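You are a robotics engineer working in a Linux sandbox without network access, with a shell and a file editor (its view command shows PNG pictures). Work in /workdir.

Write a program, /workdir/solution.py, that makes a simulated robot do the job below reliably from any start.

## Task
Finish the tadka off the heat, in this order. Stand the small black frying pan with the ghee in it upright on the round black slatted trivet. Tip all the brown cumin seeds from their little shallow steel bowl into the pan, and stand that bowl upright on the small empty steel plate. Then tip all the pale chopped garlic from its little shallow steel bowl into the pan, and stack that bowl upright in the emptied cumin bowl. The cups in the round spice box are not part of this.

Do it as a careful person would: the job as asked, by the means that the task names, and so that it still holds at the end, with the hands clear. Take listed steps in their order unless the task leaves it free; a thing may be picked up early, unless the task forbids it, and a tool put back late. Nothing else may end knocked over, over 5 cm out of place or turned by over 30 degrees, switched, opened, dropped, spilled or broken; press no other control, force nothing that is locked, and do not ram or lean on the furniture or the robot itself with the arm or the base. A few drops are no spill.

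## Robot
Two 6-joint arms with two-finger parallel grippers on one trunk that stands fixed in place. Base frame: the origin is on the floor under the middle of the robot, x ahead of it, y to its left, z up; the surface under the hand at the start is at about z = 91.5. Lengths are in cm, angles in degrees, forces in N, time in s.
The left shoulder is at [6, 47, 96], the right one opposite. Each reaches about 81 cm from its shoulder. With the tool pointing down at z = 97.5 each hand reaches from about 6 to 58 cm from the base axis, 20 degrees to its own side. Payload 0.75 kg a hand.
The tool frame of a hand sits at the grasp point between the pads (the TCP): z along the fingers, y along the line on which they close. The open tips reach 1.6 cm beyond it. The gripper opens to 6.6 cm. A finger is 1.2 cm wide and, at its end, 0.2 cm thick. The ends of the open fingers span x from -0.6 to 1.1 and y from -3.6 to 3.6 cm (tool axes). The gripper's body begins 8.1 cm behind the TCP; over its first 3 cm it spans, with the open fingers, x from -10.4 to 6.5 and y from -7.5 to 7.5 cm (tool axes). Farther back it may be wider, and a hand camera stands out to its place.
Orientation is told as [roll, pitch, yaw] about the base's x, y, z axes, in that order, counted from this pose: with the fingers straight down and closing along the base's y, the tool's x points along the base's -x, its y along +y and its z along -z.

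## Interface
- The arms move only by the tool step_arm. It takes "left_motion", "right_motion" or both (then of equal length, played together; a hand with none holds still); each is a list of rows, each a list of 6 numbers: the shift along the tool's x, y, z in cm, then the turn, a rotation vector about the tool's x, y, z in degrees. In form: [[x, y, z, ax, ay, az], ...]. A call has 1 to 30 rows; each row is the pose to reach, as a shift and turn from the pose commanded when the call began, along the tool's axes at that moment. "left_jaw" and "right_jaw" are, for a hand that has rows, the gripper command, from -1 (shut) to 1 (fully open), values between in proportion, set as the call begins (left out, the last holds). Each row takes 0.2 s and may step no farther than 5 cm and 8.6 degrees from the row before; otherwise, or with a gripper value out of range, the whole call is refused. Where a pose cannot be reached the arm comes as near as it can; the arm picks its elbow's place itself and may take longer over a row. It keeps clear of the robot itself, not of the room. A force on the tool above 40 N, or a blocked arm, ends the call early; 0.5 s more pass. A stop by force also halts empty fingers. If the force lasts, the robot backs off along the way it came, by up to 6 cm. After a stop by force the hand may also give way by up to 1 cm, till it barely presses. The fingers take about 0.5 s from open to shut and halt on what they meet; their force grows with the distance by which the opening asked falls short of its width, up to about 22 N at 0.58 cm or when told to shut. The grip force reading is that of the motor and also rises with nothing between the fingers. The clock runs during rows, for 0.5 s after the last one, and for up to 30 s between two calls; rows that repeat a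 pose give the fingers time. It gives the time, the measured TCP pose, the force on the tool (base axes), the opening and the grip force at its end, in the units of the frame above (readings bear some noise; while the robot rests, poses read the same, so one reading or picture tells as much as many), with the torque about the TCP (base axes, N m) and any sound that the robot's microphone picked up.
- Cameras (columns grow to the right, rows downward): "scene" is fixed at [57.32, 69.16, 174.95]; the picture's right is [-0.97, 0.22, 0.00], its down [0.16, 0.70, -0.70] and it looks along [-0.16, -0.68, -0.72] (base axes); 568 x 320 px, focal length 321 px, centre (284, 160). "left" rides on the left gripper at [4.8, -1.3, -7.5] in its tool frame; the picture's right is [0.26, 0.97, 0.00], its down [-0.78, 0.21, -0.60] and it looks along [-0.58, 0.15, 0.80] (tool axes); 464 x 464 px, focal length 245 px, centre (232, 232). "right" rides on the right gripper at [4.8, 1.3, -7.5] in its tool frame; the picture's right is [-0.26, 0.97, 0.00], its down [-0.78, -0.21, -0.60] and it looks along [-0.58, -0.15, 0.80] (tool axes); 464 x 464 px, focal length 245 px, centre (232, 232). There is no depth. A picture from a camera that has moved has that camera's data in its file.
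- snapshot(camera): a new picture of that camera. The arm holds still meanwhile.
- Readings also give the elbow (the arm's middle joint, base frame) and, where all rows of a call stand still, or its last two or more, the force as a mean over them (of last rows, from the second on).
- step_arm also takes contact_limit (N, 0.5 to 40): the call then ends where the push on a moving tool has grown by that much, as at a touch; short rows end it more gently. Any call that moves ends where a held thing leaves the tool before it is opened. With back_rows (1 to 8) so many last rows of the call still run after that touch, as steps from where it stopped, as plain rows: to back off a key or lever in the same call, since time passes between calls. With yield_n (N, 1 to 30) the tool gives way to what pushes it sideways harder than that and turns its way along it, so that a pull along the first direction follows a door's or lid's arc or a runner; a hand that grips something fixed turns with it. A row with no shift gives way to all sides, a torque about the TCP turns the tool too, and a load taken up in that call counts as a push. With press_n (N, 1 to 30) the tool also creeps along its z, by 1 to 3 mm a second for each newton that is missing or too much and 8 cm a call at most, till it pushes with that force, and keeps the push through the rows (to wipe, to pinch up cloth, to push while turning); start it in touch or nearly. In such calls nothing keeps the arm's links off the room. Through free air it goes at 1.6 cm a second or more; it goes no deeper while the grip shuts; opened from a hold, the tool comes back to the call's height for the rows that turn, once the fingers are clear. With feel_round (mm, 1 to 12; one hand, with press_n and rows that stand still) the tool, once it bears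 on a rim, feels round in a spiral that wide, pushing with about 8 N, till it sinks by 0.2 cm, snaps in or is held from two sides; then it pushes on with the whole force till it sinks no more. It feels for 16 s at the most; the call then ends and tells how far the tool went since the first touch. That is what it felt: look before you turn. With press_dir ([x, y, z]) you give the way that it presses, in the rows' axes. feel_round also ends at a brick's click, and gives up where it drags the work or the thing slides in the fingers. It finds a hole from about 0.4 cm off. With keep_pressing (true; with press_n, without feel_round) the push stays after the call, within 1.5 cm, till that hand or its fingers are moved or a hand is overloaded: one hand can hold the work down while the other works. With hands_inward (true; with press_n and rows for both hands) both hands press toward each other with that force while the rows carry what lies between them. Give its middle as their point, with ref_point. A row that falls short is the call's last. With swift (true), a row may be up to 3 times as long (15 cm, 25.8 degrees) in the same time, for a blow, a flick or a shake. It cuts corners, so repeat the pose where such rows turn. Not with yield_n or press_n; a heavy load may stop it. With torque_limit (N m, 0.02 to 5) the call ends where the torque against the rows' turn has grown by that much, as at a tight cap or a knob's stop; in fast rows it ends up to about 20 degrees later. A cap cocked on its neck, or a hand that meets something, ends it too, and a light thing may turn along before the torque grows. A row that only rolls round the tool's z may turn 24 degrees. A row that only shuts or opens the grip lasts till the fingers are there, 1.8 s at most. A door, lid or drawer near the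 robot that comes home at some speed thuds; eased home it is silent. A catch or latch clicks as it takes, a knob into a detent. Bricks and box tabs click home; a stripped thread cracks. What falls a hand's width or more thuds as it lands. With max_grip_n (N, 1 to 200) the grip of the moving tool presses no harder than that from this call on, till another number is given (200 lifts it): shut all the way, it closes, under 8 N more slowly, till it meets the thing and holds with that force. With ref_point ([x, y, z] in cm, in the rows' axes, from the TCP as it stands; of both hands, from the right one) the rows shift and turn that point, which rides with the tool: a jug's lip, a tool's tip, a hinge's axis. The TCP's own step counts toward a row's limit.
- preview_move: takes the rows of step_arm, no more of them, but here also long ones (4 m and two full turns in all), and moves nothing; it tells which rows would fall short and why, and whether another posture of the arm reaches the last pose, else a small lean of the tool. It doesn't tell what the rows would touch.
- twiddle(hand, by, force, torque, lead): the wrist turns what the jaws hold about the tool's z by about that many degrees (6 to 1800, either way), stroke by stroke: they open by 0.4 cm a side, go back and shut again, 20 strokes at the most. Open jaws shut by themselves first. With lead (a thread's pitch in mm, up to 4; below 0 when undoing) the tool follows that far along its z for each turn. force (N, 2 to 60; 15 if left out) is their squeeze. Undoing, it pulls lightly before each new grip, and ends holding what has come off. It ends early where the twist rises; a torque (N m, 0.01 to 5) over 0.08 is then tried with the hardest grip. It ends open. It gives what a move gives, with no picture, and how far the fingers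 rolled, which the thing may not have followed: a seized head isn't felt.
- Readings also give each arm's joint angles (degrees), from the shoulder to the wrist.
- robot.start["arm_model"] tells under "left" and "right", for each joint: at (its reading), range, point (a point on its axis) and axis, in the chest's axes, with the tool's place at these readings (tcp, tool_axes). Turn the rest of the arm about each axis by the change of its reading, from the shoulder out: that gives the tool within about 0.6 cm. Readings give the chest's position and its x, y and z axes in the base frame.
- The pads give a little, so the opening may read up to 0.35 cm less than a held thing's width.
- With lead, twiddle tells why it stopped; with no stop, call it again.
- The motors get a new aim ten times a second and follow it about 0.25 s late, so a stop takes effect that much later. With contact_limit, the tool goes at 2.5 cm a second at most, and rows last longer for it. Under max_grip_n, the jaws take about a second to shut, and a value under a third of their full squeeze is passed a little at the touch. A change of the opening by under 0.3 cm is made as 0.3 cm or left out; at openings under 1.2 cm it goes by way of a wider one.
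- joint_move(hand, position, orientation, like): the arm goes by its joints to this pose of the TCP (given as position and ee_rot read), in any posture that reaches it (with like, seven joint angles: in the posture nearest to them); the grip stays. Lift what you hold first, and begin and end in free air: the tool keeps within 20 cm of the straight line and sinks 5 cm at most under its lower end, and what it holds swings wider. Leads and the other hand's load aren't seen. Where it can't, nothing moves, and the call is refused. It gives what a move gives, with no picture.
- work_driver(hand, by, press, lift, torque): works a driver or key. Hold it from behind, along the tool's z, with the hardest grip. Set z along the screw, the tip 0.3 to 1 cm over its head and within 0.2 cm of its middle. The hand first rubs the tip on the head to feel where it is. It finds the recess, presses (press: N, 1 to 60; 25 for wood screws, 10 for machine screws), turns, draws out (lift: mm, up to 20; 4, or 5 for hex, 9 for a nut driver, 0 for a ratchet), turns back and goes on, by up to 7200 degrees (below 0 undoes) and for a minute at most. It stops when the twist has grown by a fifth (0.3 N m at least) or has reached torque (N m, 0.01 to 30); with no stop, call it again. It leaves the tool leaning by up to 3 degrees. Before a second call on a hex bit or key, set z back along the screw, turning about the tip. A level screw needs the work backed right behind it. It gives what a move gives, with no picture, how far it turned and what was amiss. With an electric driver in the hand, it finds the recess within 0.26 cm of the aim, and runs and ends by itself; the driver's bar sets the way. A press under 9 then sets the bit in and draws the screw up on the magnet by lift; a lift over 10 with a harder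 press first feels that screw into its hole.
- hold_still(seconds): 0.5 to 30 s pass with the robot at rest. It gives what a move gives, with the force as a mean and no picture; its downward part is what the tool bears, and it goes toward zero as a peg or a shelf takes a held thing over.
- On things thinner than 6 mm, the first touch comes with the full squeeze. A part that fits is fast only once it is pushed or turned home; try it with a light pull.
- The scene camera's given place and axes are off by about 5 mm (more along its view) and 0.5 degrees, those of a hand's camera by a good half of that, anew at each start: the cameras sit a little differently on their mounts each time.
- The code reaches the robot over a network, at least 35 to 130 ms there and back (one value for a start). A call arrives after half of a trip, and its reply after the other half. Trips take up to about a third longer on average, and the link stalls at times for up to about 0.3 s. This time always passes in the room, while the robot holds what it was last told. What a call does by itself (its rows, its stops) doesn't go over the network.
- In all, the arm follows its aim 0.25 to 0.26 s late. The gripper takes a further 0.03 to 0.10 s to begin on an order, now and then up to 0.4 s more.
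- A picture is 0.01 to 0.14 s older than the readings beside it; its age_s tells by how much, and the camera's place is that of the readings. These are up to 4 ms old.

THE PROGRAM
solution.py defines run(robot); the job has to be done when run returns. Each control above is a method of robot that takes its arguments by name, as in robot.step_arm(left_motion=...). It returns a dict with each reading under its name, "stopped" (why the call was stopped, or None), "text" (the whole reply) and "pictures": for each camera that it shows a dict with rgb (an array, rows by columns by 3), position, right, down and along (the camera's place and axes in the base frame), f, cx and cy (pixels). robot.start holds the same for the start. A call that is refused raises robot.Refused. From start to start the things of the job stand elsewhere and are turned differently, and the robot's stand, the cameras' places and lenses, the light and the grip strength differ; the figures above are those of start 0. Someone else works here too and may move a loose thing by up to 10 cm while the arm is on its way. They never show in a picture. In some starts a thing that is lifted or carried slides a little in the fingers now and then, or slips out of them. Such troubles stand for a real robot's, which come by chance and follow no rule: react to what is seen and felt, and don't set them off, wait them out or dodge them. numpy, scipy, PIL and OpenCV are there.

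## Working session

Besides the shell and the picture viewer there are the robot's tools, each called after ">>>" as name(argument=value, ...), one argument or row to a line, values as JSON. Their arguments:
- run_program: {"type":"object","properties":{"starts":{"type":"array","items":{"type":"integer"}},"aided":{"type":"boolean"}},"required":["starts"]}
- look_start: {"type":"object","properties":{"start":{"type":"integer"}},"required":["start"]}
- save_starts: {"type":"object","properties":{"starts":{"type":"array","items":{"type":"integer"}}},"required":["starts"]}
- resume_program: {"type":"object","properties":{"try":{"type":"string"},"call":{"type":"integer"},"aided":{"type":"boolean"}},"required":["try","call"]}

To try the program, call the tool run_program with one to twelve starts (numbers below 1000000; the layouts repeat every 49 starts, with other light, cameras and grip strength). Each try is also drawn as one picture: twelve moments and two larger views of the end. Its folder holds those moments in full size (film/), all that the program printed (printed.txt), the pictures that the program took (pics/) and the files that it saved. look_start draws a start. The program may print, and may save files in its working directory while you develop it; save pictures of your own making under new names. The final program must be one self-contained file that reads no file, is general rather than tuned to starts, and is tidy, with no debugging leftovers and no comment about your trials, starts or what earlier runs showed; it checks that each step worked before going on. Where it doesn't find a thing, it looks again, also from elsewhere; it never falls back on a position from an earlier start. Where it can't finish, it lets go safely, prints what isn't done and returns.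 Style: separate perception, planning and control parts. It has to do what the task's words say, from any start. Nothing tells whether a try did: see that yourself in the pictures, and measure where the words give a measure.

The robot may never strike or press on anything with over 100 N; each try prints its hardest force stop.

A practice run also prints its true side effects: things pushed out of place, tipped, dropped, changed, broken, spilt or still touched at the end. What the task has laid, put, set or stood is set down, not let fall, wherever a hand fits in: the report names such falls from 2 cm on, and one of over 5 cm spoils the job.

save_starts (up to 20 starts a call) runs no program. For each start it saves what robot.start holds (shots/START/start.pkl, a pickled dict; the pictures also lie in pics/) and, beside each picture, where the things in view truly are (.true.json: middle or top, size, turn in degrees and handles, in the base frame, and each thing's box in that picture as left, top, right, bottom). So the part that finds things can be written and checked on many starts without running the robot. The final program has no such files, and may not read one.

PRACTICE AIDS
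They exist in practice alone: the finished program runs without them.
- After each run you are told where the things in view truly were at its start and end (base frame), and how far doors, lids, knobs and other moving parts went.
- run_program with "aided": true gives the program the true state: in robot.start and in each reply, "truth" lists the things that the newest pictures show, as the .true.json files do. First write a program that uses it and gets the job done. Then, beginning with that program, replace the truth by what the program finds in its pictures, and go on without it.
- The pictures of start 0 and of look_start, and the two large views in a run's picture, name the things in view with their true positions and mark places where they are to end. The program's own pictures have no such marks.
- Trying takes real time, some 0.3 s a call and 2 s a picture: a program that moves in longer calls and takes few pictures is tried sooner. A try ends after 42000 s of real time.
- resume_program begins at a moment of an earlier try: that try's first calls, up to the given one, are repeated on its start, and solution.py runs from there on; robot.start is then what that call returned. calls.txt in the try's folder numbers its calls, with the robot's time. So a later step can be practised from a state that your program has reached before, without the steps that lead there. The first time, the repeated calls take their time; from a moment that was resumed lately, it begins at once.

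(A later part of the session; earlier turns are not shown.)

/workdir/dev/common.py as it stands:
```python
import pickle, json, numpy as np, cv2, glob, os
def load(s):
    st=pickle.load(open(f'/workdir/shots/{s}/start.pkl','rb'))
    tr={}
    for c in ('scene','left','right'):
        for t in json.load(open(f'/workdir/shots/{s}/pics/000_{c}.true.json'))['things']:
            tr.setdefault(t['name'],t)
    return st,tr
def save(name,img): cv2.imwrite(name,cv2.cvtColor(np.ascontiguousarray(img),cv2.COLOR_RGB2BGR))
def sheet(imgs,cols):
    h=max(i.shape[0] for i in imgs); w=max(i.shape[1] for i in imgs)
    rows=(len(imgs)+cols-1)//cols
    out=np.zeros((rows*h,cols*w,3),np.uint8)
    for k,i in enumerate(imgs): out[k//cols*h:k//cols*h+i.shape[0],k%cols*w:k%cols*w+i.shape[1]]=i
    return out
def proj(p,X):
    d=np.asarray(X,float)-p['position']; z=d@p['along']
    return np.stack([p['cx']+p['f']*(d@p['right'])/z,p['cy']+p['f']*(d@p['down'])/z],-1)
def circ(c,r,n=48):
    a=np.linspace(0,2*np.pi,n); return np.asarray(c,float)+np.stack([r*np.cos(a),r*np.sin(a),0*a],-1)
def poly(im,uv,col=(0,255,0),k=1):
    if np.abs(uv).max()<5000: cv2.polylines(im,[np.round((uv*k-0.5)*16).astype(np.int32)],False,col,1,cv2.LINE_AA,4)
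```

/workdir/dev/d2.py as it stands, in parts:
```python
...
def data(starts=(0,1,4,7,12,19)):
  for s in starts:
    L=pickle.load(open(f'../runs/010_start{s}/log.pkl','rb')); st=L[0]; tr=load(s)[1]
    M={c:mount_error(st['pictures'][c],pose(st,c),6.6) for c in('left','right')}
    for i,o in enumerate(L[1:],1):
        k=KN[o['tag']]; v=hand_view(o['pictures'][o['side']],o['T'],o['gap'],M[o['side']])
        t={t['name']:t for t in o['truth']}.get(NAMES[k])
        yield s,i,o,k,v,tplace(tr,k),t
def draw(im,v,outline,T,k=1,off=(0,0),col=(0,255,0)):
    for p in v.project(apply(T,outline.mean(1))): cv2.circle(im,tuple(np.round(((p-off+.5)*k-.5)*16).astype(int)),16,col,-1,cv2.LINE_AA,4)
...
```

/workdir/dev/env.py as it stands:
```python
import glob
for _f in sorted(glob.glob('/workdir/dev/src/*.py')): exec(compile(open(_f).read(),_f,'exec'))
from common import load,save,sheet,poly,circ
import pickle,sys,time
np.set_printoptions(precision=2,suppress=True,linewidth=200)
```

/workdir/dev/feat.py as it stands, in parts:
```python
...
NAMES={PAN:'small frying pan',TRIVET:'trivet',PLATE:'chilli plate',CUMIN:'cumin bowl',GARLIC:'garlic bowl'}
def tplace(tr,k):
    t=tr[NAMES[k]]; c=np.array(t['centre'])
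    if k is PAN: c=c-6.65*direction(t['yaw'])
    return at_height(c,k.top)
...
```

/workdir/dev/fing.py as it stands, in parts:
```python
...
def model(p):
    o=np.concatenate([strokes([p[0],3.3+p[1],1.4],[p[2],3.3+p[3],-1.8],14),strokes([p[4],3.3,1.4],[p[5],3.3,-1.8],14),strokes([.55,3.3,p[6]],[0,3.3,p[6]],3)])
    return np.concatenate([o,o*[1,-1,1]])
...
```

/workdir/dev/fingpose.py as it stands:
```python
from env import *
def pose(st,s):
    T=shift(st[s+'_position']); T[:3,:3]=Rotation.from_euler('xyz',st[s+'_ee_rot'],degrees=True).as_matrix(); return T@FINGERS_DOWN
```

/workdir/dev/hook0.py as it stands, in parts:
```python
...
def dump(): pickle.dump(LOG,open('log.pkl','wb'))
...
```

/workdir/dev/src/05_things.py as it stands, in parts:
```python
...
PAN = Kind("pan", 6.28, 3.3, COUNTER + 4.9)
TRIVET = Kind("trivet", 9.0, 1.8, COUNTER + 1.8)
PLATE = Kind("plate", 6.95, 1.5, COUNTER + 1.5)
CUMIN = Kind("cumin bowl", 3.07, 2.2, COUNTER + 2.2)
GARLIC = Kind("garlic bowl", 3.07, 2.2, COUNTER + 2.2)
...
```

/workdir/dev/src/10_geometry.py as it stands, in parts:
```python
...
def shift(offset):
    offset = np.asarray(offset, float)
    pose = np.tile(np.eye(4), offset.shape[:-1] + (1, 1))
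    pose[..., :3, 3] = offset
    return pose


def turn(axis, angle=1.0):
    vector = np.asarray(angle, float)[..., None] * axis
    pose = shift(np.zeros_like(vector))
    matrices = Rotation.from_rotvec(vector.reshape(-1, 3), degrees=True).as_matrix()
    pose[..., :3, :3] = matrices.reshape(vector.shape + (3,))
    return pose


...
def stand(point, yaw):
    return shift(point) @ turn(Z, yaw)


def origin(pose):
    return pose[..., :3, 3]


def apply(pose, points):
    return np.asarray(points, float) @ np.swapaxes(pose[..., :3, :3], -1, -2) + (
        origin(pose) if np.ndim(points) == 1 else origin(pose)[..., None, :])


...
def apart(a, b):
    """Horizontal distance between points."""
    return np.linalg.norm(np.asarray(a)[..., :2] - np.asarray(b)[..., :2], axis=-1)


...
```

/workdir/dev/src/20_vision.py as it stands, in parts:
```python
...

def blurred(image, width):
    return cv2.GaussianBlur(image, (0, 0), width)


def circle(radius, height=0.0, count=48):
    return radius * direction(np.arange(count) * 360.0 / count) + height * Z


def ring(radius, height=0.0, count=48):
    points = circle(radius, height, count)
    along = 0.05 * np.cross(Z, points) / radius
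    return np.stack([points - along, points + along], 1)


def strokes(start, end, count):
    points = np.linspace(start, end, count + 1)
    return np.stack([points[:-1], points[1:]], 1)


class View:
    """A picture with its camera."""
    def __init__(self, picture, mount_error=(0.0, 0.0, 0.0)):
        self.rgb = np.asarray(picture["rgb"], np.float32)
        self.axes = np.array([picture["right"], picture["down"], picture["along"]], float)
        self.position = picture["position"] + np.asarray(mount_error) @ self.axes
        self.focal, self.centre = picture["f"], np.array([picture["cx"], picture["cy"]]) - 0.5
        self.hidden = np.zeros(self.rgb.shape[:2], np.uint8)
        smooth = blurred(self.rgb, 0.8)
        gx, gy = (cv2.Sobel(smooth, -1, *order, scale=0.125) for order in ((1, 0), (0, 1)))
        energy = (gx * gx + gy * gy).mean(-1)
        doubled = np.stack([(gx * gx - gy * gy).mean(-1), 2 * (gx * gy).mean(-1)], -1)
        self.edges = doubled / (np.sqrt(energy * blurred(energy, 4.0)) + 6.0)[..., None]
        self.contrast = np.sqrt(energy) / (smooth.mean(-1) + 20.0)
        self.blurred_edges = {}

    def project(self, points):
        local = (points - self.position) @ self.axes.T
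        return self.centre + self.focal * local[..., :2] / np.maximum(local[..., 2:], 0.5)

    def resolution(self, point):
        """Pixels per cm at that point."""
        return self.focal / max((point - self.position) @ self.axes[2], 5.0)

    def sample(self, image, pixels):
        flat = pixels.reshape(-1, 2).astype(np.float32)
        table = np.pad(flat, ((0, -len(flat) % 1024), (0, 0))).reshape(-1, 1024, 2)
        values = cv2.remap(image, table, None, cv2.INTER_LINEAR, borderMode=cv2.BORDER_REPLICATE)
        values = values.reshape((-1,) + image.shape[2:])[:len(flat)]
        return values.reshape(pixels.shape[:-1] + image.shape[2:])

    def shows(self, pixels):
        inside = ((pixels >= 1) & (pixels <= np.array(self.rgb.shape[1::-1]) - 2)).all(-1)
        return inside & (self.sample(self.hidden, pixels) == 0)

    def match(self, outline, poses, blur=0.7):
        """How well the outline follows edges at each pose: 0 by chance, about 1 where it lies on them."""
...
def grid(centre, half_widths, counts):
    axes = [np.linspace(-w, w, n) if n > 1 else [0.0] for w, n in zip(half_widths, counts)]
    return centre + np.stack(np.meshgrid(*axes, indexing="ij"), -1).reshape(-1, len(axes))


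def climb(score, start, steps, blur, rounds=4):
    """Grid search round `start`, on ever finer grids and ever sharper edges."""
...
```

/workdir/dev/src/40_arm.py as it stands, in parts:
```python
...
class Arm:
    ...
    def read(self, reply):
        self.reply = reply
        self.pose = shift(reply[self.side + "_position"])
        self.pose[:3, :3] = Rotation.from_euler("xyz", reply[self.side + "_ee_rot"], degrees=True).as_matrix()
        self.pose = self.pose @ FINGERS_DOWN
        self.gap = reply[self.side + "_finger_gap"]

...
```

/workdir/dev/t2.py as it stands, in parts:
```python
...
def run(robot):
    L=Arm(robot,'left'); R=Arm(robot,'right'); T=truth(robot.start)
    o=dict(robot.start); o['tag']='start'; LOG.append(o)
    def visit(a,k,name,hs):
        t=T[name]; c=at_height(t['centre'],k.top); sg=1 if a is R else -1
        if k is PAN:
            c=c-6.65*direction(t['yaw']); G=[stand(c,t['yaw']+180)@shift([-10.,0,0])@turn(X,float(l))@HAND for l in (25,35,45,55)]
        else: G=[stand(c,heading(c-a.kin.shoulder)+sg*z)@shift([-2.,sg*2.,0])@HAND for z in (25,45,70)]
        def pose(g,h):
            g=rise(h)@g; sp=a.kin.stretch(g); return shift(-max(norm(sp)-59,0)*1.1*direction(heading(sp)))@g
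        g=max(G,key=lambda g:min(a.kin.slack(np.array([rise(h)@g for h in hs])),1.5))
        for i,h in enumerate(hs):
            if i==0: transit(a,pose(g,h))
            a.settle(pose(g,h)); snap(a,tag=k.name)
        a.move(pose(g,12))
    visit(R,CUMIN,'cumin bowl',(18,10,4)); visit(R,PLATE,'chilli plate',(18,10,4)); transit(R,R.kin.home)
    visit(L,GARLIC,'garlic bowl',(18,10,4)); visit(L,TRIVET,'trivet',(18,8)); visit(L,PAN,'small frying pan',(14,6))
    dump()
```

View /workdir/dev/a.png

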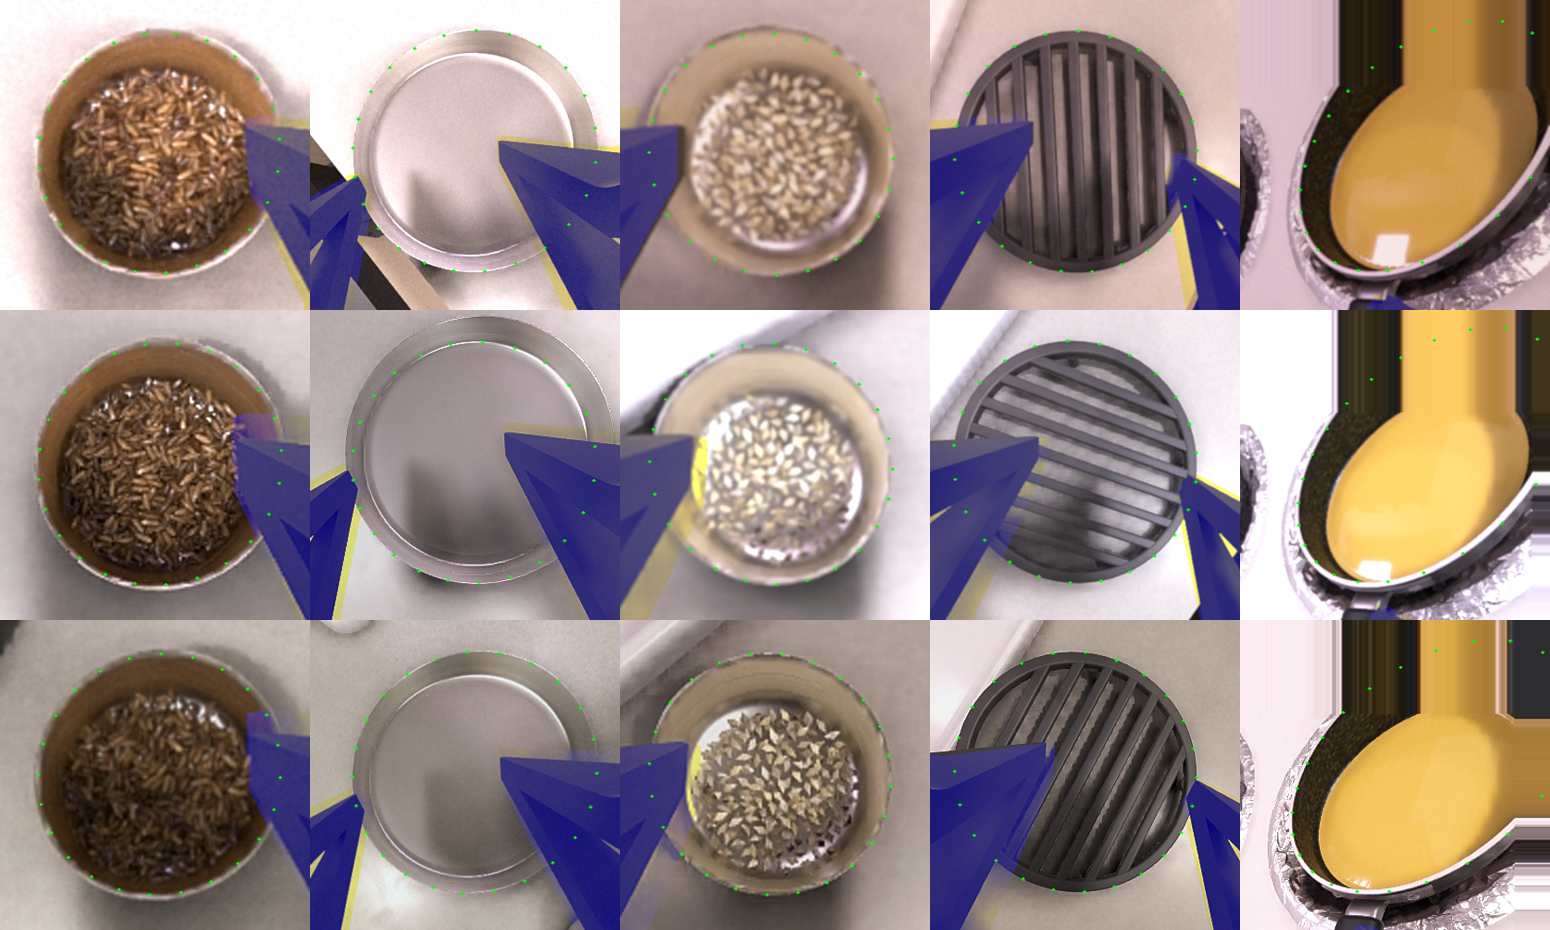

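```bash
cd /workdir/dev; cat > d3.py <<'E'
from d2 import *
from scipy.optimize import minimize
D=list(data())
def plate(p): return np.concatenate([ring(6.95),ring(p[0],p[1])])
def trivet(p): return np.concatenate([ring(9),ring(p[0],p[1],24)])
def pan(p):
    h=np.concatenate([strokes([7.6,p[0],p[4]],[10,p[1],p[4]+.3],5),strokes([12.5,p[2],p[5]],[17.5,p[3],p[6]],9)])
    return np.concatenate([ring(p[7]),h,h*[1,-1,1]])
for K,model,p0 in((PLATE,plate,[6.1,-1.3]),(TRIVET,trivet,[8.3,0]),(PAN,pan,[.95,1,.85,.85,0,.7,1.3,6.28])):
    d=[x for x in D if x[3] is K]; p=np.array(p0,float)
    for it in range(3):
        Ts=[];S=[]
        for s,i,o,k,v,c,t in d:
            m=model(p); P=lambda c: stand(c[...,:3],c[...,3]); f=lambda c,b:v.match(m,P(c),b)
            G=grid(np.r_[c,96],[3,3,1,0],[21,21,5,1]); c,sc=climb(f,G[f(G,3).argmax()],[.15,.15,.25,2*(K is PAN)],3.)
            T=P(c); g=lambda e,b:v.match(m,T@shift(e[:,:3])@turn(np.c_[e[:,3:],0*e[:,0]]),b)
            e,sc=climb(g,np.zeros(5),[.06,.06,.1,1.5,1.5],1.5,3); Ts.append(T@shift(e[:3])@turn(np.r_[e[3:],0])); S.append(sc)
        p=minimize(lambda p:-np.mean([x[4].match(model(p),T[None],1.)[0] for x,T in zip(d,Ts)]),p,method='Powell',options=dict(maxfev=300,xtol=.01,direc=np.eye(len(p))*.03)).x
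        print(K.name,p,np.percentile(S,[0,50]))
E
time python d3.py
```

```text
plate [ 6.08 -0.57] [0.86 1.02]
plate [ 6.11 -0.63] [1.04 1.15]
plate [ 6.14 -0.68] [1.05 1.17]
trivet [ 8.26 -0.03] [1.29 1.42]
trivet [ 8.26 -0.04] [1.3  1.46]
trivet [ 8.27 -0.04] [1.3  1.46]
pan [ 1.    1.09  0.86  0.84 -0.06  0.7   1.28  6.28] [0.94 1.26]
pan [ 1.    1.1   0.86  0.85 -0.07  0.7   1.28  6.28] [1.18 1.28]
pan [ 1.    1.1   0.87  0.86 -0.07  0.69  1.27  6.28] [1.18 1.28]
real	0m20.212s
user	0m18.467s
sys	0m2.682s
```

```bash
cd /workdir/dev; cat > d4.py <<'E'
from d2 import *
D=list(data())
d=[x for x in D if x[3] is PLATE]
def fit(v,m,c,span=3):
    f=lambda c,b:v.match(m,shift(c),b); G=grid(c,[span,span,1],[21,21,5]); return climb(f,G[f(G,3).argmax()],[.15,.15,.25],3.)
for r,h in((6.14,-.68),(6.25,-.9),(6.3,-1.1),(6.4,-1.3)):
    print(r,h,np.mean([fit(x[4],np.concatenate([ring(6.95),ring(r,h)]),x[5])[1] for x in d]))
M={PLATE:np.concatenate([ring(6.95),ring(6.25,-.9)]),TRIVET:np.concatenate([ring(9),ring(8.27,0,24)]),CUMIN:ring(2.98),GARLIC:ring(3.05)}
from itertools import groupby
for (s,k),g in groupby(D,lambda x:(x[0],x[3])):
    if k is PAN: continue
    g=list(g); P=np.array([fit(x[4],M[k],x[5])[0] for x in g]); T=np.array([origin(x[2]['T']) for x in g]); p=g[0][5]
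    m=P-T; out=''
    for a,b in zip(range(len(g)-1),range(1,len(g))):
        dm,dt=m[a]-m[b],T[b]-T[a]; w=np.degrees(np.cross(dm,dt)/norm(dm)/norm(dt)); out+=f' w{w[:2].round(1)} sc{norm(dt)/norm(dm):.3f}'
    ph=T[-1]+apply(turn(w),m[-1])
    print(s,k.name[:6],'z',(P[:,2]-p[2]),out,'err',P[-1]-p,'corr',ph-p)
E
time python d4.py
```

```text
6.14 -0.68 1.1547754068864258
6.25 -0.9 1.1570158500173893
6.3 -1.1 1.1096061888851387
6.4 -1.3 1.1030494262549153
0 cumin  z [-0.47 -0.34 -0.28]  w[-2.2 -1.6] sc0.982 w[-2.6 -1.8] sc0.991 err [ 0.07  0.32 -0.28] corr [ 0.2   0.13 -0.19]
0 plate z [0.41 0.25 0.12]  w[-1.4 -2.2] sc1.020 w[-2.2 -2.2] sc1.019 err [-0.24  0.13  0.12] corr [-0.09 -0.02  0.2 ]
0 garlic z [ 1.44 -0.31  0.03]  w[ 6.  -3.4] sc1.264 w[ 5.6 -3.8] sc0.943 err [-0.15 -0.3   0.03] corr [0.1  0.08 0.21]
0 trivet z [-0.12 -0.09]  w[ 2.2 -5.8] sc0.991 err [-1.03  0.15 -0.09] corr [-0.22  0.46  0.03]
1 cumin  z [ 0.   -0.09 -0.06]  w[-1.4  1.1] sc1.011 w[-1.4  0.7] sc0.995 err [-0.11  0.04 -0.06] corr [-0.16 -0.06 -0.1 ]
1 plate z [0.84 0.5  0.34]  w[-1.6  0.6] sc1.044 w[-1.9  0. ] sc1.028 err [-0.15  0.22  0.34] corr [-0.15  0.1   0.29]
1 garlic z [-0.81 -1.34 -0.69]  w[-6.4  1.2] sc1.061 w[-7.4  6.7] sc0.892 err [-0.23 -0.13 -0.69] corr [-0.79 -0.75 -0.92]
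1 trivet z [-1.12 -1.16]  w[-4.3  4.2] sc0.997 err [ 0.45  0.6  -1.16] corr [-0.22 -0.08 -1.25]
4 cumin  z [-0.03 -0.22 -0.19]  w[-3.9 -1.8] sc1.021 w[-4.2 -1.6] sc0.993 err [-0.13  0.02 -0.19] corr [-0.01 -0.29 -0.07]
4 plate z [0.75 0.47 0.28]  w[-2.2 -3.1] sc1.037 w[-2.8 -2.8] sc1.028 err [-0.38 -0.08  0.28] corr [-0.18 -0.27  0.37]
4 garlic z [-0.44 -1.03  0.25]  w[ 5.8 -4.9] sc1.067 w[2.3 3. ] sc0.822 err [0.26 0.09 0.25] corr [0.06 0.25 0.1 ]
4 trivet z [-0.19 -0.16]  w[ 2.3 -3. ] sc0.995 err [-0.15 -0.15 -0.16] corr [ 0.28  0.17 -0.06]
7 cumin  z [-0.34 -0.34 -0.31]  w[ 1.5 -0.8] sc0.999 w[ 0.7 -1.2] sc0.995 err [-0.17  0.06 -0.31] corr [-0.08  0.11 -0.25]
7 plate z [0.47 0.19 0.12]  w[ 1.4 -0.2] sc1.034 w[ 0.5 -0. ] sc1.011 err [-0.3  -0.19  0.12] corr [-0.3  -0.15  0.14]
7 garlic z [1.94 0.69 0.53]  w[0.9 0.6] sc1.185 w[ 3.5 -0.9] sc1.022 err [0.45 0.38 0.53] corr [0.5  0.57 0.6 ]
7 trivet z [0.31 0.34]  w[ 1.4 -1.7] sc0.997 err [0.36 0.09 0.34] corr [0.58 0.27 0.41]
12 cumin  z [-0.5  -0.53 -0.56]  w[6.4 2.6] sc0.996 w[5.9 2.7] sc1.000 err [-0.37  0.24 -0.56] corr [-0.59  0.73 -0.63]
12 plate z [ 0.41  0.03 -0.19]  w[5.1 3.8] sc1.042 w[4.8 3.4] sc1.032 err [-0.26 -0.04 -0.19] corr [-0.51  0.32 -0.27]
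12 garlic z [-1.06 -1.06 -0.25]  w[-1.9 -2.5] sc0.998 w[-0.3  1.1] sc0.885 err [ 0.   -0.15 -0.25] corr [-0.08 -0.17 -0.3 ]
12 trivet z [-0.56 -0.53]  w[-2.1 -1. ] sc0.996 err [-0.09  0.19 -0.53] corr [ 0.05 -0.12 -0.44]
19 cumin  z [-0.09 -0.22 -0.19]  w[-0.4 -0. ] sc1.016 w[-0.3  0.4] sc0.995 err [-0.19 -0.04 -0.19] corr [-0.21 -0.06 -0.2 ]
19 plate z [0.56 0.31 0.12]  w[-0.6  0.5] sc1.033 w[-0.7  0.1] sc1.031 err [-0.24  0.02  0.12] corr [-0.25 -0.03  0.11]
19 garlic z [-0.59  0.69  0.62]  w[ 6.3 -0.7] sc0.856 w[ 5.  -1.6] sc1.006 err [0.21 0.24 0.62] corr [0.3  0.55 0.69]
19 trivet z [0.41 0.41]  w[ 3.6 -2.8] sc0.997 err [-0.17 -0.45  0.41] corr [0.2  0.02 0.45]
real	0m6.097s
user	0m5.236s
sys	0m1.238s
```

```bash
cd /workdir/dev; cat > d5.py <<'E'
from d2 import *
def fit(v,m,c,span=3):
    f=lambda c,b:v.match(m,shift(c),b); G=grid(c,[span,span,1],[21,21,5]); return climb(f,G[f(G,3).argmax()],[.15,.15,.25],3.)
ims=[]
for s,i,o,k,v,p,t in data():
    if k is not GARLIC: continue
    c,sc=fit(v,ring(3.05),p)
    r=int(v.resolution(c)*k.radius*1.3); u=v.project(c).round().astype(int); im=v.rgb.astype(np.uint8).copy()
    im=cv2.resize(cv2.getRectSubPix(im,(2*r+1,2*r+1),(float(u[0]),float(u[1]))),(250,250),interpolation=cv2.INTER_CUBIC); draw(im,v,ring(3.05,0,16),shift(c),250/(2*r+1),u-r); cv2.putText(im,'%d %.2f %.2f'%(s,c[2]-p[2],sc),(3,15),0,.5,(255,0,0),1); ims.append(im)
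save('a.png',sheet(ims,6)); print(load(0)[1]['chilli plate'])
E
python d5.py
```

```text
{'name': 'chilli plate', 'centre': [34.5, -25.7, 92.3], 'size': [14.4, 14.0, 1.5], 'yaw': 80.0, 'tilt': 0, 'foot_top_z': [91.5, 93.0], 'box': [265, 115, 302, 140]}
```

View /workdir/dev/a.png

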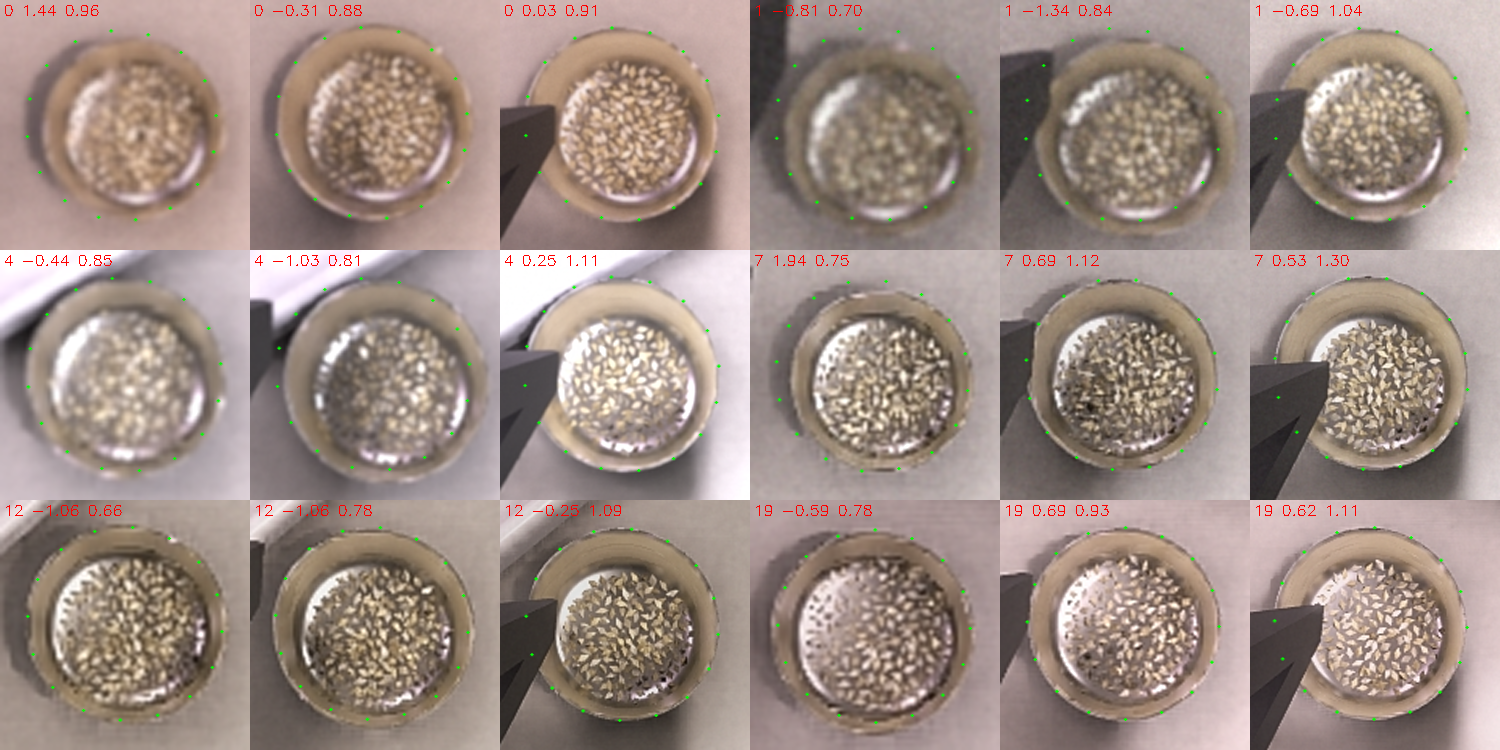

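```bash
cd /workdir/dev; python - <<'E'
s=open('src/20_vision.py').read()
s=s.replace('''        smooth = blurred(self.rgb, 0.8)
        gx, gy = (cv2.Sobel(smooth, -1, *order, scale=0.125) for order in ((1, 0), (0, 1)))
        energy = (gx * gx + gy * gy).mean(-1)
        doubled = np.stack([(gx * gx - gy * gy).mean(-1), 2 * (gx * gy).mean(-1)], -1)
        self.edges = doubled / (np.sqrt(energy * blurred(energy, 4.0)) + 6.0)[..., None]
        self.contrast = np.sqrt(energy) / (smooth.mean(-1) + 20.0)
''','''        tones = np.dstack([blurred(self.rgb.mean(-1), 0.8), CW * blurred(self.rgb[..., 0] - self.rgb[..., 2], 1.3)])
        gx, gy = (cv2.Sobel(tones, -1, *order, scale=0.125) for order in ((1, 0), (0, 1)))
        energy = (gx * gx + gy * gy).sum(-1)
        doubled = np.stack([(gx * gx - gy * gy).sum(-1), 2 * (gx * gy).sum(-1)], -1)
        self.edges = doubled / (np.sqrt(energy * blurred(energy, NW)) + EPS)[..., None]
''')
s=s.replace("def blurred(","CW,NW,EPS=2.,4.,6.\ndef blurred(",1)
open('src/20_vision.py','w').write(s)
E
cat > d4.py <<'E'
from d2 import *
import env
from itertools import groupby
def fit(v,m,c,span=3):
    f=lambda c,b:v.match(m,shift(c),b); G=grid(c,[span,span,0],[25,25,1]); c=G[f(G,3).argmax()]
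    ray=(c-v.position)/(c-v.position)[2]; B=np.array([X,Y,ray]); g=lambda e,b:f(c+e@B,b)
    G=grid(np.zeros(3),[.8,.8,1.1],[17,17,9]); e,s=climb(g,G[g(G,1.).argmax()],[.04,.04,.12],.7,3); return c+e@B,s
def ev(D,K,m):
    Z_=[];S=[];W=[];Q=[]
    for (s,k),g in groupby(D,lambda x:(x[0],x[3])):
        if k is not K: continue
        g=list(g); R=[fit(x[4],m,x[5]) for x in g]; P=np.array([r[0] for r in R]); Q+=[r[1] for r in R]; T=np.array([origin(x[2]['T']) for x in g]); mm=P-T; w=[]
        for a in (0,1):
            dm,dt=mm[a]-mm[a+1],T[a+1]-T[a]; w.append(np.degrees(np.cross(dm,dt)/norm(dm)/norm(dt))); S.append(norm(dt)/norm(dm))
        W.append(norm(w[0]-w[1])); Z_.append(P[-1,2]-K.top)
    return 'z %s scale %.3f+-%.3f w %.2f max %.1f q %.2f min %.2f'%(np.array(Z_),np.mean(S),np.std(S),np.mean(W),np.max(W),np.mean(Q),np.min(Q))
if __name__=='__main__':
  for cw,nw,eps in((0.7,4,6),(2,4,6),(3.5,4,6),(2,2.5,4)):
    env.CW,env.NW,env.EPS=cw,nw,eps; D=list(data()); print(cw,nw,eps)
    print(' g1',ev(D,GARLIC,ring(3.05)))
    print(' g2',ev(D,GARLIC,np.concatenate([ring(3.05),ring(2.6,-1.8,24)])))
    print(' c1',ev(D,CUMIN,ring(3.0)))
    print(' p2',ev(D,PLATE,np.concatenate([ring(7.1),ring(6.38,-.9)])))
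E
time python d4.py
```

```text
0.7 4 6
 g1 z [-0.31 -0.7   0.27  0.52 -0.25  0.61] scale 1.008+-0.093 w 4.04 max 9.0 q 0.98 min 0.72
 g2 z [-0.39 -0.73  0.28  0.52 -0.25  0.61] scale 1.005+-0.088 w 1.60 max 3.6 q 0.82 min 0.68
 c1 z [-0.36 -0.18 -0.28 -0.39 -0.64 -0.28] scale 0.995+-0.011 w 0.56 max 0.8 q 1.58 min 1.47
 p2 z [-0.16  0.06  0.   -0.16 -0.43 -0.12] scale 1.008+-0.009 w 0.59 max 0.9 q 1.16 min 1.06
2 4 6
 g1 z [-0.28 -0.89  0.    0.48 -0.31  0.31] scale 1.006+-0.031 w 0.64 max 1.4 q 1.16 min 0.90
 g2 z [-0.31 -0.92 -0.03  0.22 -0.31  0.31] scale 1.004+-0.029 w 1.04 max 1.5 q 0.97 min 0.84
 c1 z [-0.36 -0.18 -0.28 -0.43 -0.67 -0.31] scale 0.997+-0.009 w 0.57 max 0.9 q 1.58 min 1.46
 p2 z [-0.16  0.06  0.   -0.16 -0.43 -0.12] scale 1.008+-0.009 w 0.61 max 1.0 q 1.17 min 1.08
3.5 4 6
 g1 z [-0.31 -0.98  0.    0.22 -0.55  0.31] scale 1.011+-0.015 w 0.61 max 1.0 q 1.30 min 1.11
 g2 z [-0.31 -1.01 -0.03  0.22 -0.58  0.31] scale 1.009+-0.018 w 0.87 max 1.4 q 1.09 min 0.98
 c1 z [-0.4  -0.19 -0.31 -0.49 -0.67 -0.31] scale 1.001+-0.009 w 0.47 max 0.7 q 1.57 min 1.44
 p2 z [-0.16  0.06  0.   -0.16 -0.43 -0.12] scale 1.008+-0.009 w 0.64 max 1.4 q 1.17 min 1.08
2 2.5 4
 g1 z [-0.28 -0.98  0.    0.22 -0.31  0.28] scale 1.010+-0.036 w 0.66 max 1.4 q 1.09 min 0.94
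 g2 z [-0.36 -0.92  0.    0.22 -0.34  0.28] scale 1.008+-0.028 w 1.19 max 1.9 q 0.92 min 0.85
 c1 z [-0.36 -0.18 -0.31 -0.4  -0.67 -0.31] scale 0.997+-0.009 w 0.55 max 0.9 q 1.34 min 1.24
 p2 z [-0.16  0.06  0.   -0.16 -0.43 -0.12] scale 1.008+-0.009 w 0.57 max 0.8 q 1.05 min 0.98
real	0m14.906s
user	0m14.131s
sys	0m1.258s
```

```bash
cd /workdir/dev; sed -i 's/^CW,NW,EPS=.*$//; s/CW \* blurred/3 * blurred/; s/blurred(energy, NW)) + EPS/blurred(energy, 4.0)) + 6.0/' src/20_vision.py
cat > feat2.py <<'E'
from d2 import *
from scipy.ndimage import maximum_filter
import warnings; warnings.simplefilter('ignore')
RAD={PAN:6.28,TRIVET:9,PLATE:7.1,CUMIN:3.05,GARLIC:3.05}
def OUT(k):
    if k is PLATE: return np.concatenate([ring(7.1,0,32),ring(6.38,-.9,24)])
    if k is TRIVET: return np.concatenate([ring(9,0,40),ring(8.27,0,16)])
    return ring(RAD[k],0,32)
def disc(r,h): return np.concatenate([circle(r*f,h,n) for f,n in((.2,4),(.45,8),(.7,12),(1,16))])
def feats(v,k,P):
    res=np.median([v.resolution(p) for p in P]); L=np.log(blurred(v.rgb,max(.6,.08*res))+10); M=np.dstack([L.mean(-1),L[...,0]-L[...,2]])
    def S(pts):
        px=v.project(P[:,None]+pts); return np.where(v.shows(px)[...,None],v.sample(M,px),np.nan)
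    c=np.nanpercentile(S(disc(.75*RAD[k],-.3*k.height)),[25,50,75],axis=1); s=np.nanpercentile(S(circle(RAD[k]+1.2+.5*k.height,-k.height*.7,32)),[25,50,75],axis=1)
    return np.stack([c[1,:,0]-s[1,:,0],c[2,:,1]-s[1,:,1],c[2,:,0]-c[0,:,0],s[2,:,0]-s[0,:,0]],-1)
def cands(v,k,c,half,step):
    n=[int(2*h/step)+1 for h in half]; G=grid(c,[*half,0],[*n,1]); b=round(max(1.,.55*step*v.resolution(c)),1)
    sc=v.match(OUT(k),shift(G),b).reshape(n); pk=np.flatnonzero((sc==maximum_filter(sc,5))&(sc>.1)); pk=pk[np.argsort(-sc.ravel()[pk])][:10]
    if not len(pk): return np.zeros((0,3)),np.zeros((0,5))
    R=[climb(lambda c,b:v.match(OUT(k),shift(c),b),G[i],[step/3,step/3,.4*(step<.6)],b,3) for i in pk]
    P=np.array([r[0] for r in R]); return P,np.hstack([np.array([[r[1]] for r in R]),feats(v,k,P)])
def report(TP,FP):
  for k in NAMES:
    print(k.name,'edge shade warm cspread sspread | d rank'); print(np.percentile(TP[k],[0,10,90,100],axis=0))
    f=np.array(FP[k]); f=f[np.argsort(-f[:,0])]; print(f[[0,3,10]])
if __name__=='__main__':
  for mode in('scene','hand'):
    TP={k:[] for k in NAMES}; FP={k:[] for k in NAMES}
    it=[(s,k,v,tplace(tr,k),[tplace(tr,j) for j in NAMES]) for s in range(40) for st,tr in [load(s)] for v in [View(st['pictures']['scene'])] for k in NAMES] if mode=='scene' else [(x[0],x[3],x[4],x[5],[tplace(load(x[0])[1],j) for j in NAMES]) for x in data()]
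    for s,k,v,p,allp in it:
        P,F=cands(v,k,np.array([50,0,k.top]),[32,56],.8) if mode=='scene' else cands(v,k,p,[12,12],.4)
        d=apart(P,p)
        if d.min()<4: i=np.flatnonzero(d<4)[0]; TP[k].append(np.r_[F[i],d[i],i])
        else: print('miss',s,k.name)
        FP[k]+=[np.r_[f,q[:2],s] for f,q in zip(F,P) if apart(np.array(allp),q).min()>4.5]
    report(TP,FP); pickle.dump((TP,FP),open(mode+'.pkl','wb'))
E
time python feat2.py
```

```text
miss 16 garlic bowl
miss 23 garlic bowl
pan edge shade warm cspread sspread | d rank
[[ 1.06 -0.31  0.63  0.07  0.16  0.17  0.  ]
 [ 1.11 -0.26  0.76  0.08  0.21  0.42  0.  ]
 [ 1.31  0.17  0.89  0.26  1.31  2.21  1.  ]
 [ 1.38  0.69  0.92  0.49  1.39  3.17  1.  ]]
[[  1.14   0.5    0.03   0.03   0.18  72.93  53.07  22.  ]
 [  1.04   0.48   0.16   0.03   0.29  67.07  48.93  11.  ]
 [  0.98   0.3   -0.01   0.24   0.21  36.6  -21.47   0.  ]]
trivet edge shade warm cspread sspread | d rank
[[ 0.71 -1.   -0.03  0.09  0.02  0.03  0.  ]
 [ 0.98 -0.9  -0.02  0.11  0.03  0.48  0.  ]
 [ 1.24 -0.6   0.01  0.31  0.25  2.21  0.  ]
 [ 1.32 -0.49  0.03  0.41  0.77  3.13  1.  ]]
[[  1.39  -0.45   1.     0.27   0.45  66.2   56.93   3.  ]
 [  0.95  -0.48   0.85   0.41   0.57  78.6   53.4    8.  ]
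 [  0.8   -0.66   0.46   0.27   0.08  69.07 -52.53  26.  ]]
plate edge shade warm cspread sspread | d rank
[[ 0.68 -0.5  -0.08  0.01  0.02  0.17  0.  ]
 [ 0.77 -0.43 -0.03  0.05  0.04  0.56  0.  ]
 [ 1.15  0.28  0.04  0.37  0.27  2.31  1.1 ]
 [ 1.17  0.45  0.07  0.57  0.57  3.78  3.  ]]
[[ 1.02 -0.15  0.9   0.2   0.71 74.73 56.93 16.  ]
 [ 0.96  0.41  0.07  0.07  0.19 73.8  53.27  4.  ]
 [ 0.9   0.5   0.13  0.05  0.11 69.2  48.8  11.  ]]
cumin bowl edge shade warm cspread sspread | d rank
[[ 1.09 -1.    0.23  0.09  0.02  0.17  0.  ]
 [ 1.18 -0.96  0.34  0.13  0.03  0.48  0.  ]
 [ 1.47 -0.75  0.5   0.24  0.13  1.68  1.  ]
 [ 1.57 -0.65  0.52  0.35  0.29  2.61  2.  ]]
[[  1.41  -0.39   1.95   0.29   0.16  67.53 -55.33  14.  ]
 [  1.17  -0.9   -0.09   0.01   0.02  39.2   38.8    8.  ]
 [  1.04  -0.21   1.27   0.4    0.49  70.2  -52.87  37.  ]]
garlic bowl edge shade warm cspread sspread | d rank
[[ 0.67 -0.45  0.07  0.1   0.03  0.07  0.  ]
 [ 0.75 -0.38  0.09  0.16  0.04  0.47  0.  ]
 [ 1.24 -0.21  0.15  0.5   0.16  2.39  6.  ]
 [ 1.31 -0.12  0.16  0.68  0.66  3.03  8.  ]]
[[  1.41  -0.39   1.95   0.29   0.16  67.53 -55.33  14.  ]
 [  1.17  -0.9   -0.09   0.01   0.02  39.2   38.8    8.  ]
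 [  1.04  -0.21   1.27   0.4    0.49  70.2  -52.87  37.  ]]
pan edge shade warm cspread sspread | d rank
[[ 0.78 -0.4   0.8   0.09  0.11  0.28  0.  ]
 [ 0.84 -0.37  0.84  0.1   0.13  0.36  0.  ]
 [ 1.4  -0.22  0.92  0.2   0.36  1.01  0.  ]
 [ 1.45 -0.19  0.92  0.51  1.44  1.14  0.  ]]
[[ 0.56  0.5   0.04  0.23  1.24 59.96 23.72  0.  ]
 [ 0.55  0.41  0.03  0.27  0.87 60.3  22.15  0.  ]
 [ 0.49 -0.15 -0.    0.51  0.45 68.   29.45 19.  ]]
trivet edge shade warm cspread sspread | d rank
[[ 1.07 -0.84 -0.01  0.24  0.07  0.15  0.  ]
 [ 1.12 -0.75 -0.    0.24  0.07  0.21  0.  ]
 [ 1.49 -0.5   0.01  0.47  0.24  1.88  0.  ]
 [ 1.5  -0.45  0.03  0.59  0.32  2.08  0.  ]]
[[ 0.44  0.29 -0.08  0.07  0.76 55.87  5.43 12.  ]
 [ 0.4   0.2  -0.    0.9   1.   36.9  21.87  4.  ]
 [ 0.36 -0.35  0.01  0.54  0.7  43.93 16.57  7.  ]]
plate edge shade warm cspread sspread | d rank
[[ 1.05 -0.28  0.    0.04  0.07  0.2   0.  ]
 [ 1.07 -0.27  0.01  0.05  0.07  0.24  0.  ]
 [ 1.2  -0.17  0.09  0.19  0.18  0.99  0.  ]
 [ 1.27 -0.12  0.12  0.22  0.31  1.34  0.  ]]
[[  0.32  -0.11   0.07   0.03   0.26  43.03 -34.93   0.  ]
 [  0.29   0.41  -0.01   0.04   0.76  29.77   0.37   7.  ]
 [  0.26   0.34   0.14   0.3    0.57  27.27 -37.5    0.  ]]
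cumin bowl edge shade warm cspread sspread | d rank
[[ 1.33 -1.16  0.49  0.17  0.04  0.09  0.  ]
 [ 1.38 -1.13  0.5   0.22  0.04  0.1   0.  ]
 [ 1.64 -0.85  0.58  0.39  0.21  1.05  0.  ]
 [ 1.65 -0.81  0.63  0.48  0.25  1.35  0.  ]]
[[  0.74  -0.64   0.11   0.17   0.03  38.5  -28.1    0.  ]
 [  0.53  -0.06   0.     0.46   0.05  39.5  -26.3    0.  ]
 [  0.43  -0.04   0.09   0.07   0.    38.33 -47.97   0.  ]]
garlic bowl edge shade warm cspread sspread | d rank
[[ 1.05 -0.46  0.12  0.15  0.04  0.14  0.  ]
 [ 1.13 -0.4   0.13  0.17  0.05  0.26  0.  ]
 [ 1.34 -0.22  0.19  0.3   0.29  1.3   0.  ]
 [ 1.37 -0.2   0.19  0.32  0.38  2.27  0.  ]]
[[ 0.88   nan   nan   nan  0.24 45.37 42.13  0.  ]
 [ 0.64 -1.06  0.02  0.82  0.47 52.3  24.17  1.  ]
 [ 0.56  0.29 -0.07  0.02  0.2  49.9  39.53  1.  ]]
real	0m20.652s
user	0m19.226s
sys	0m2.212s
```

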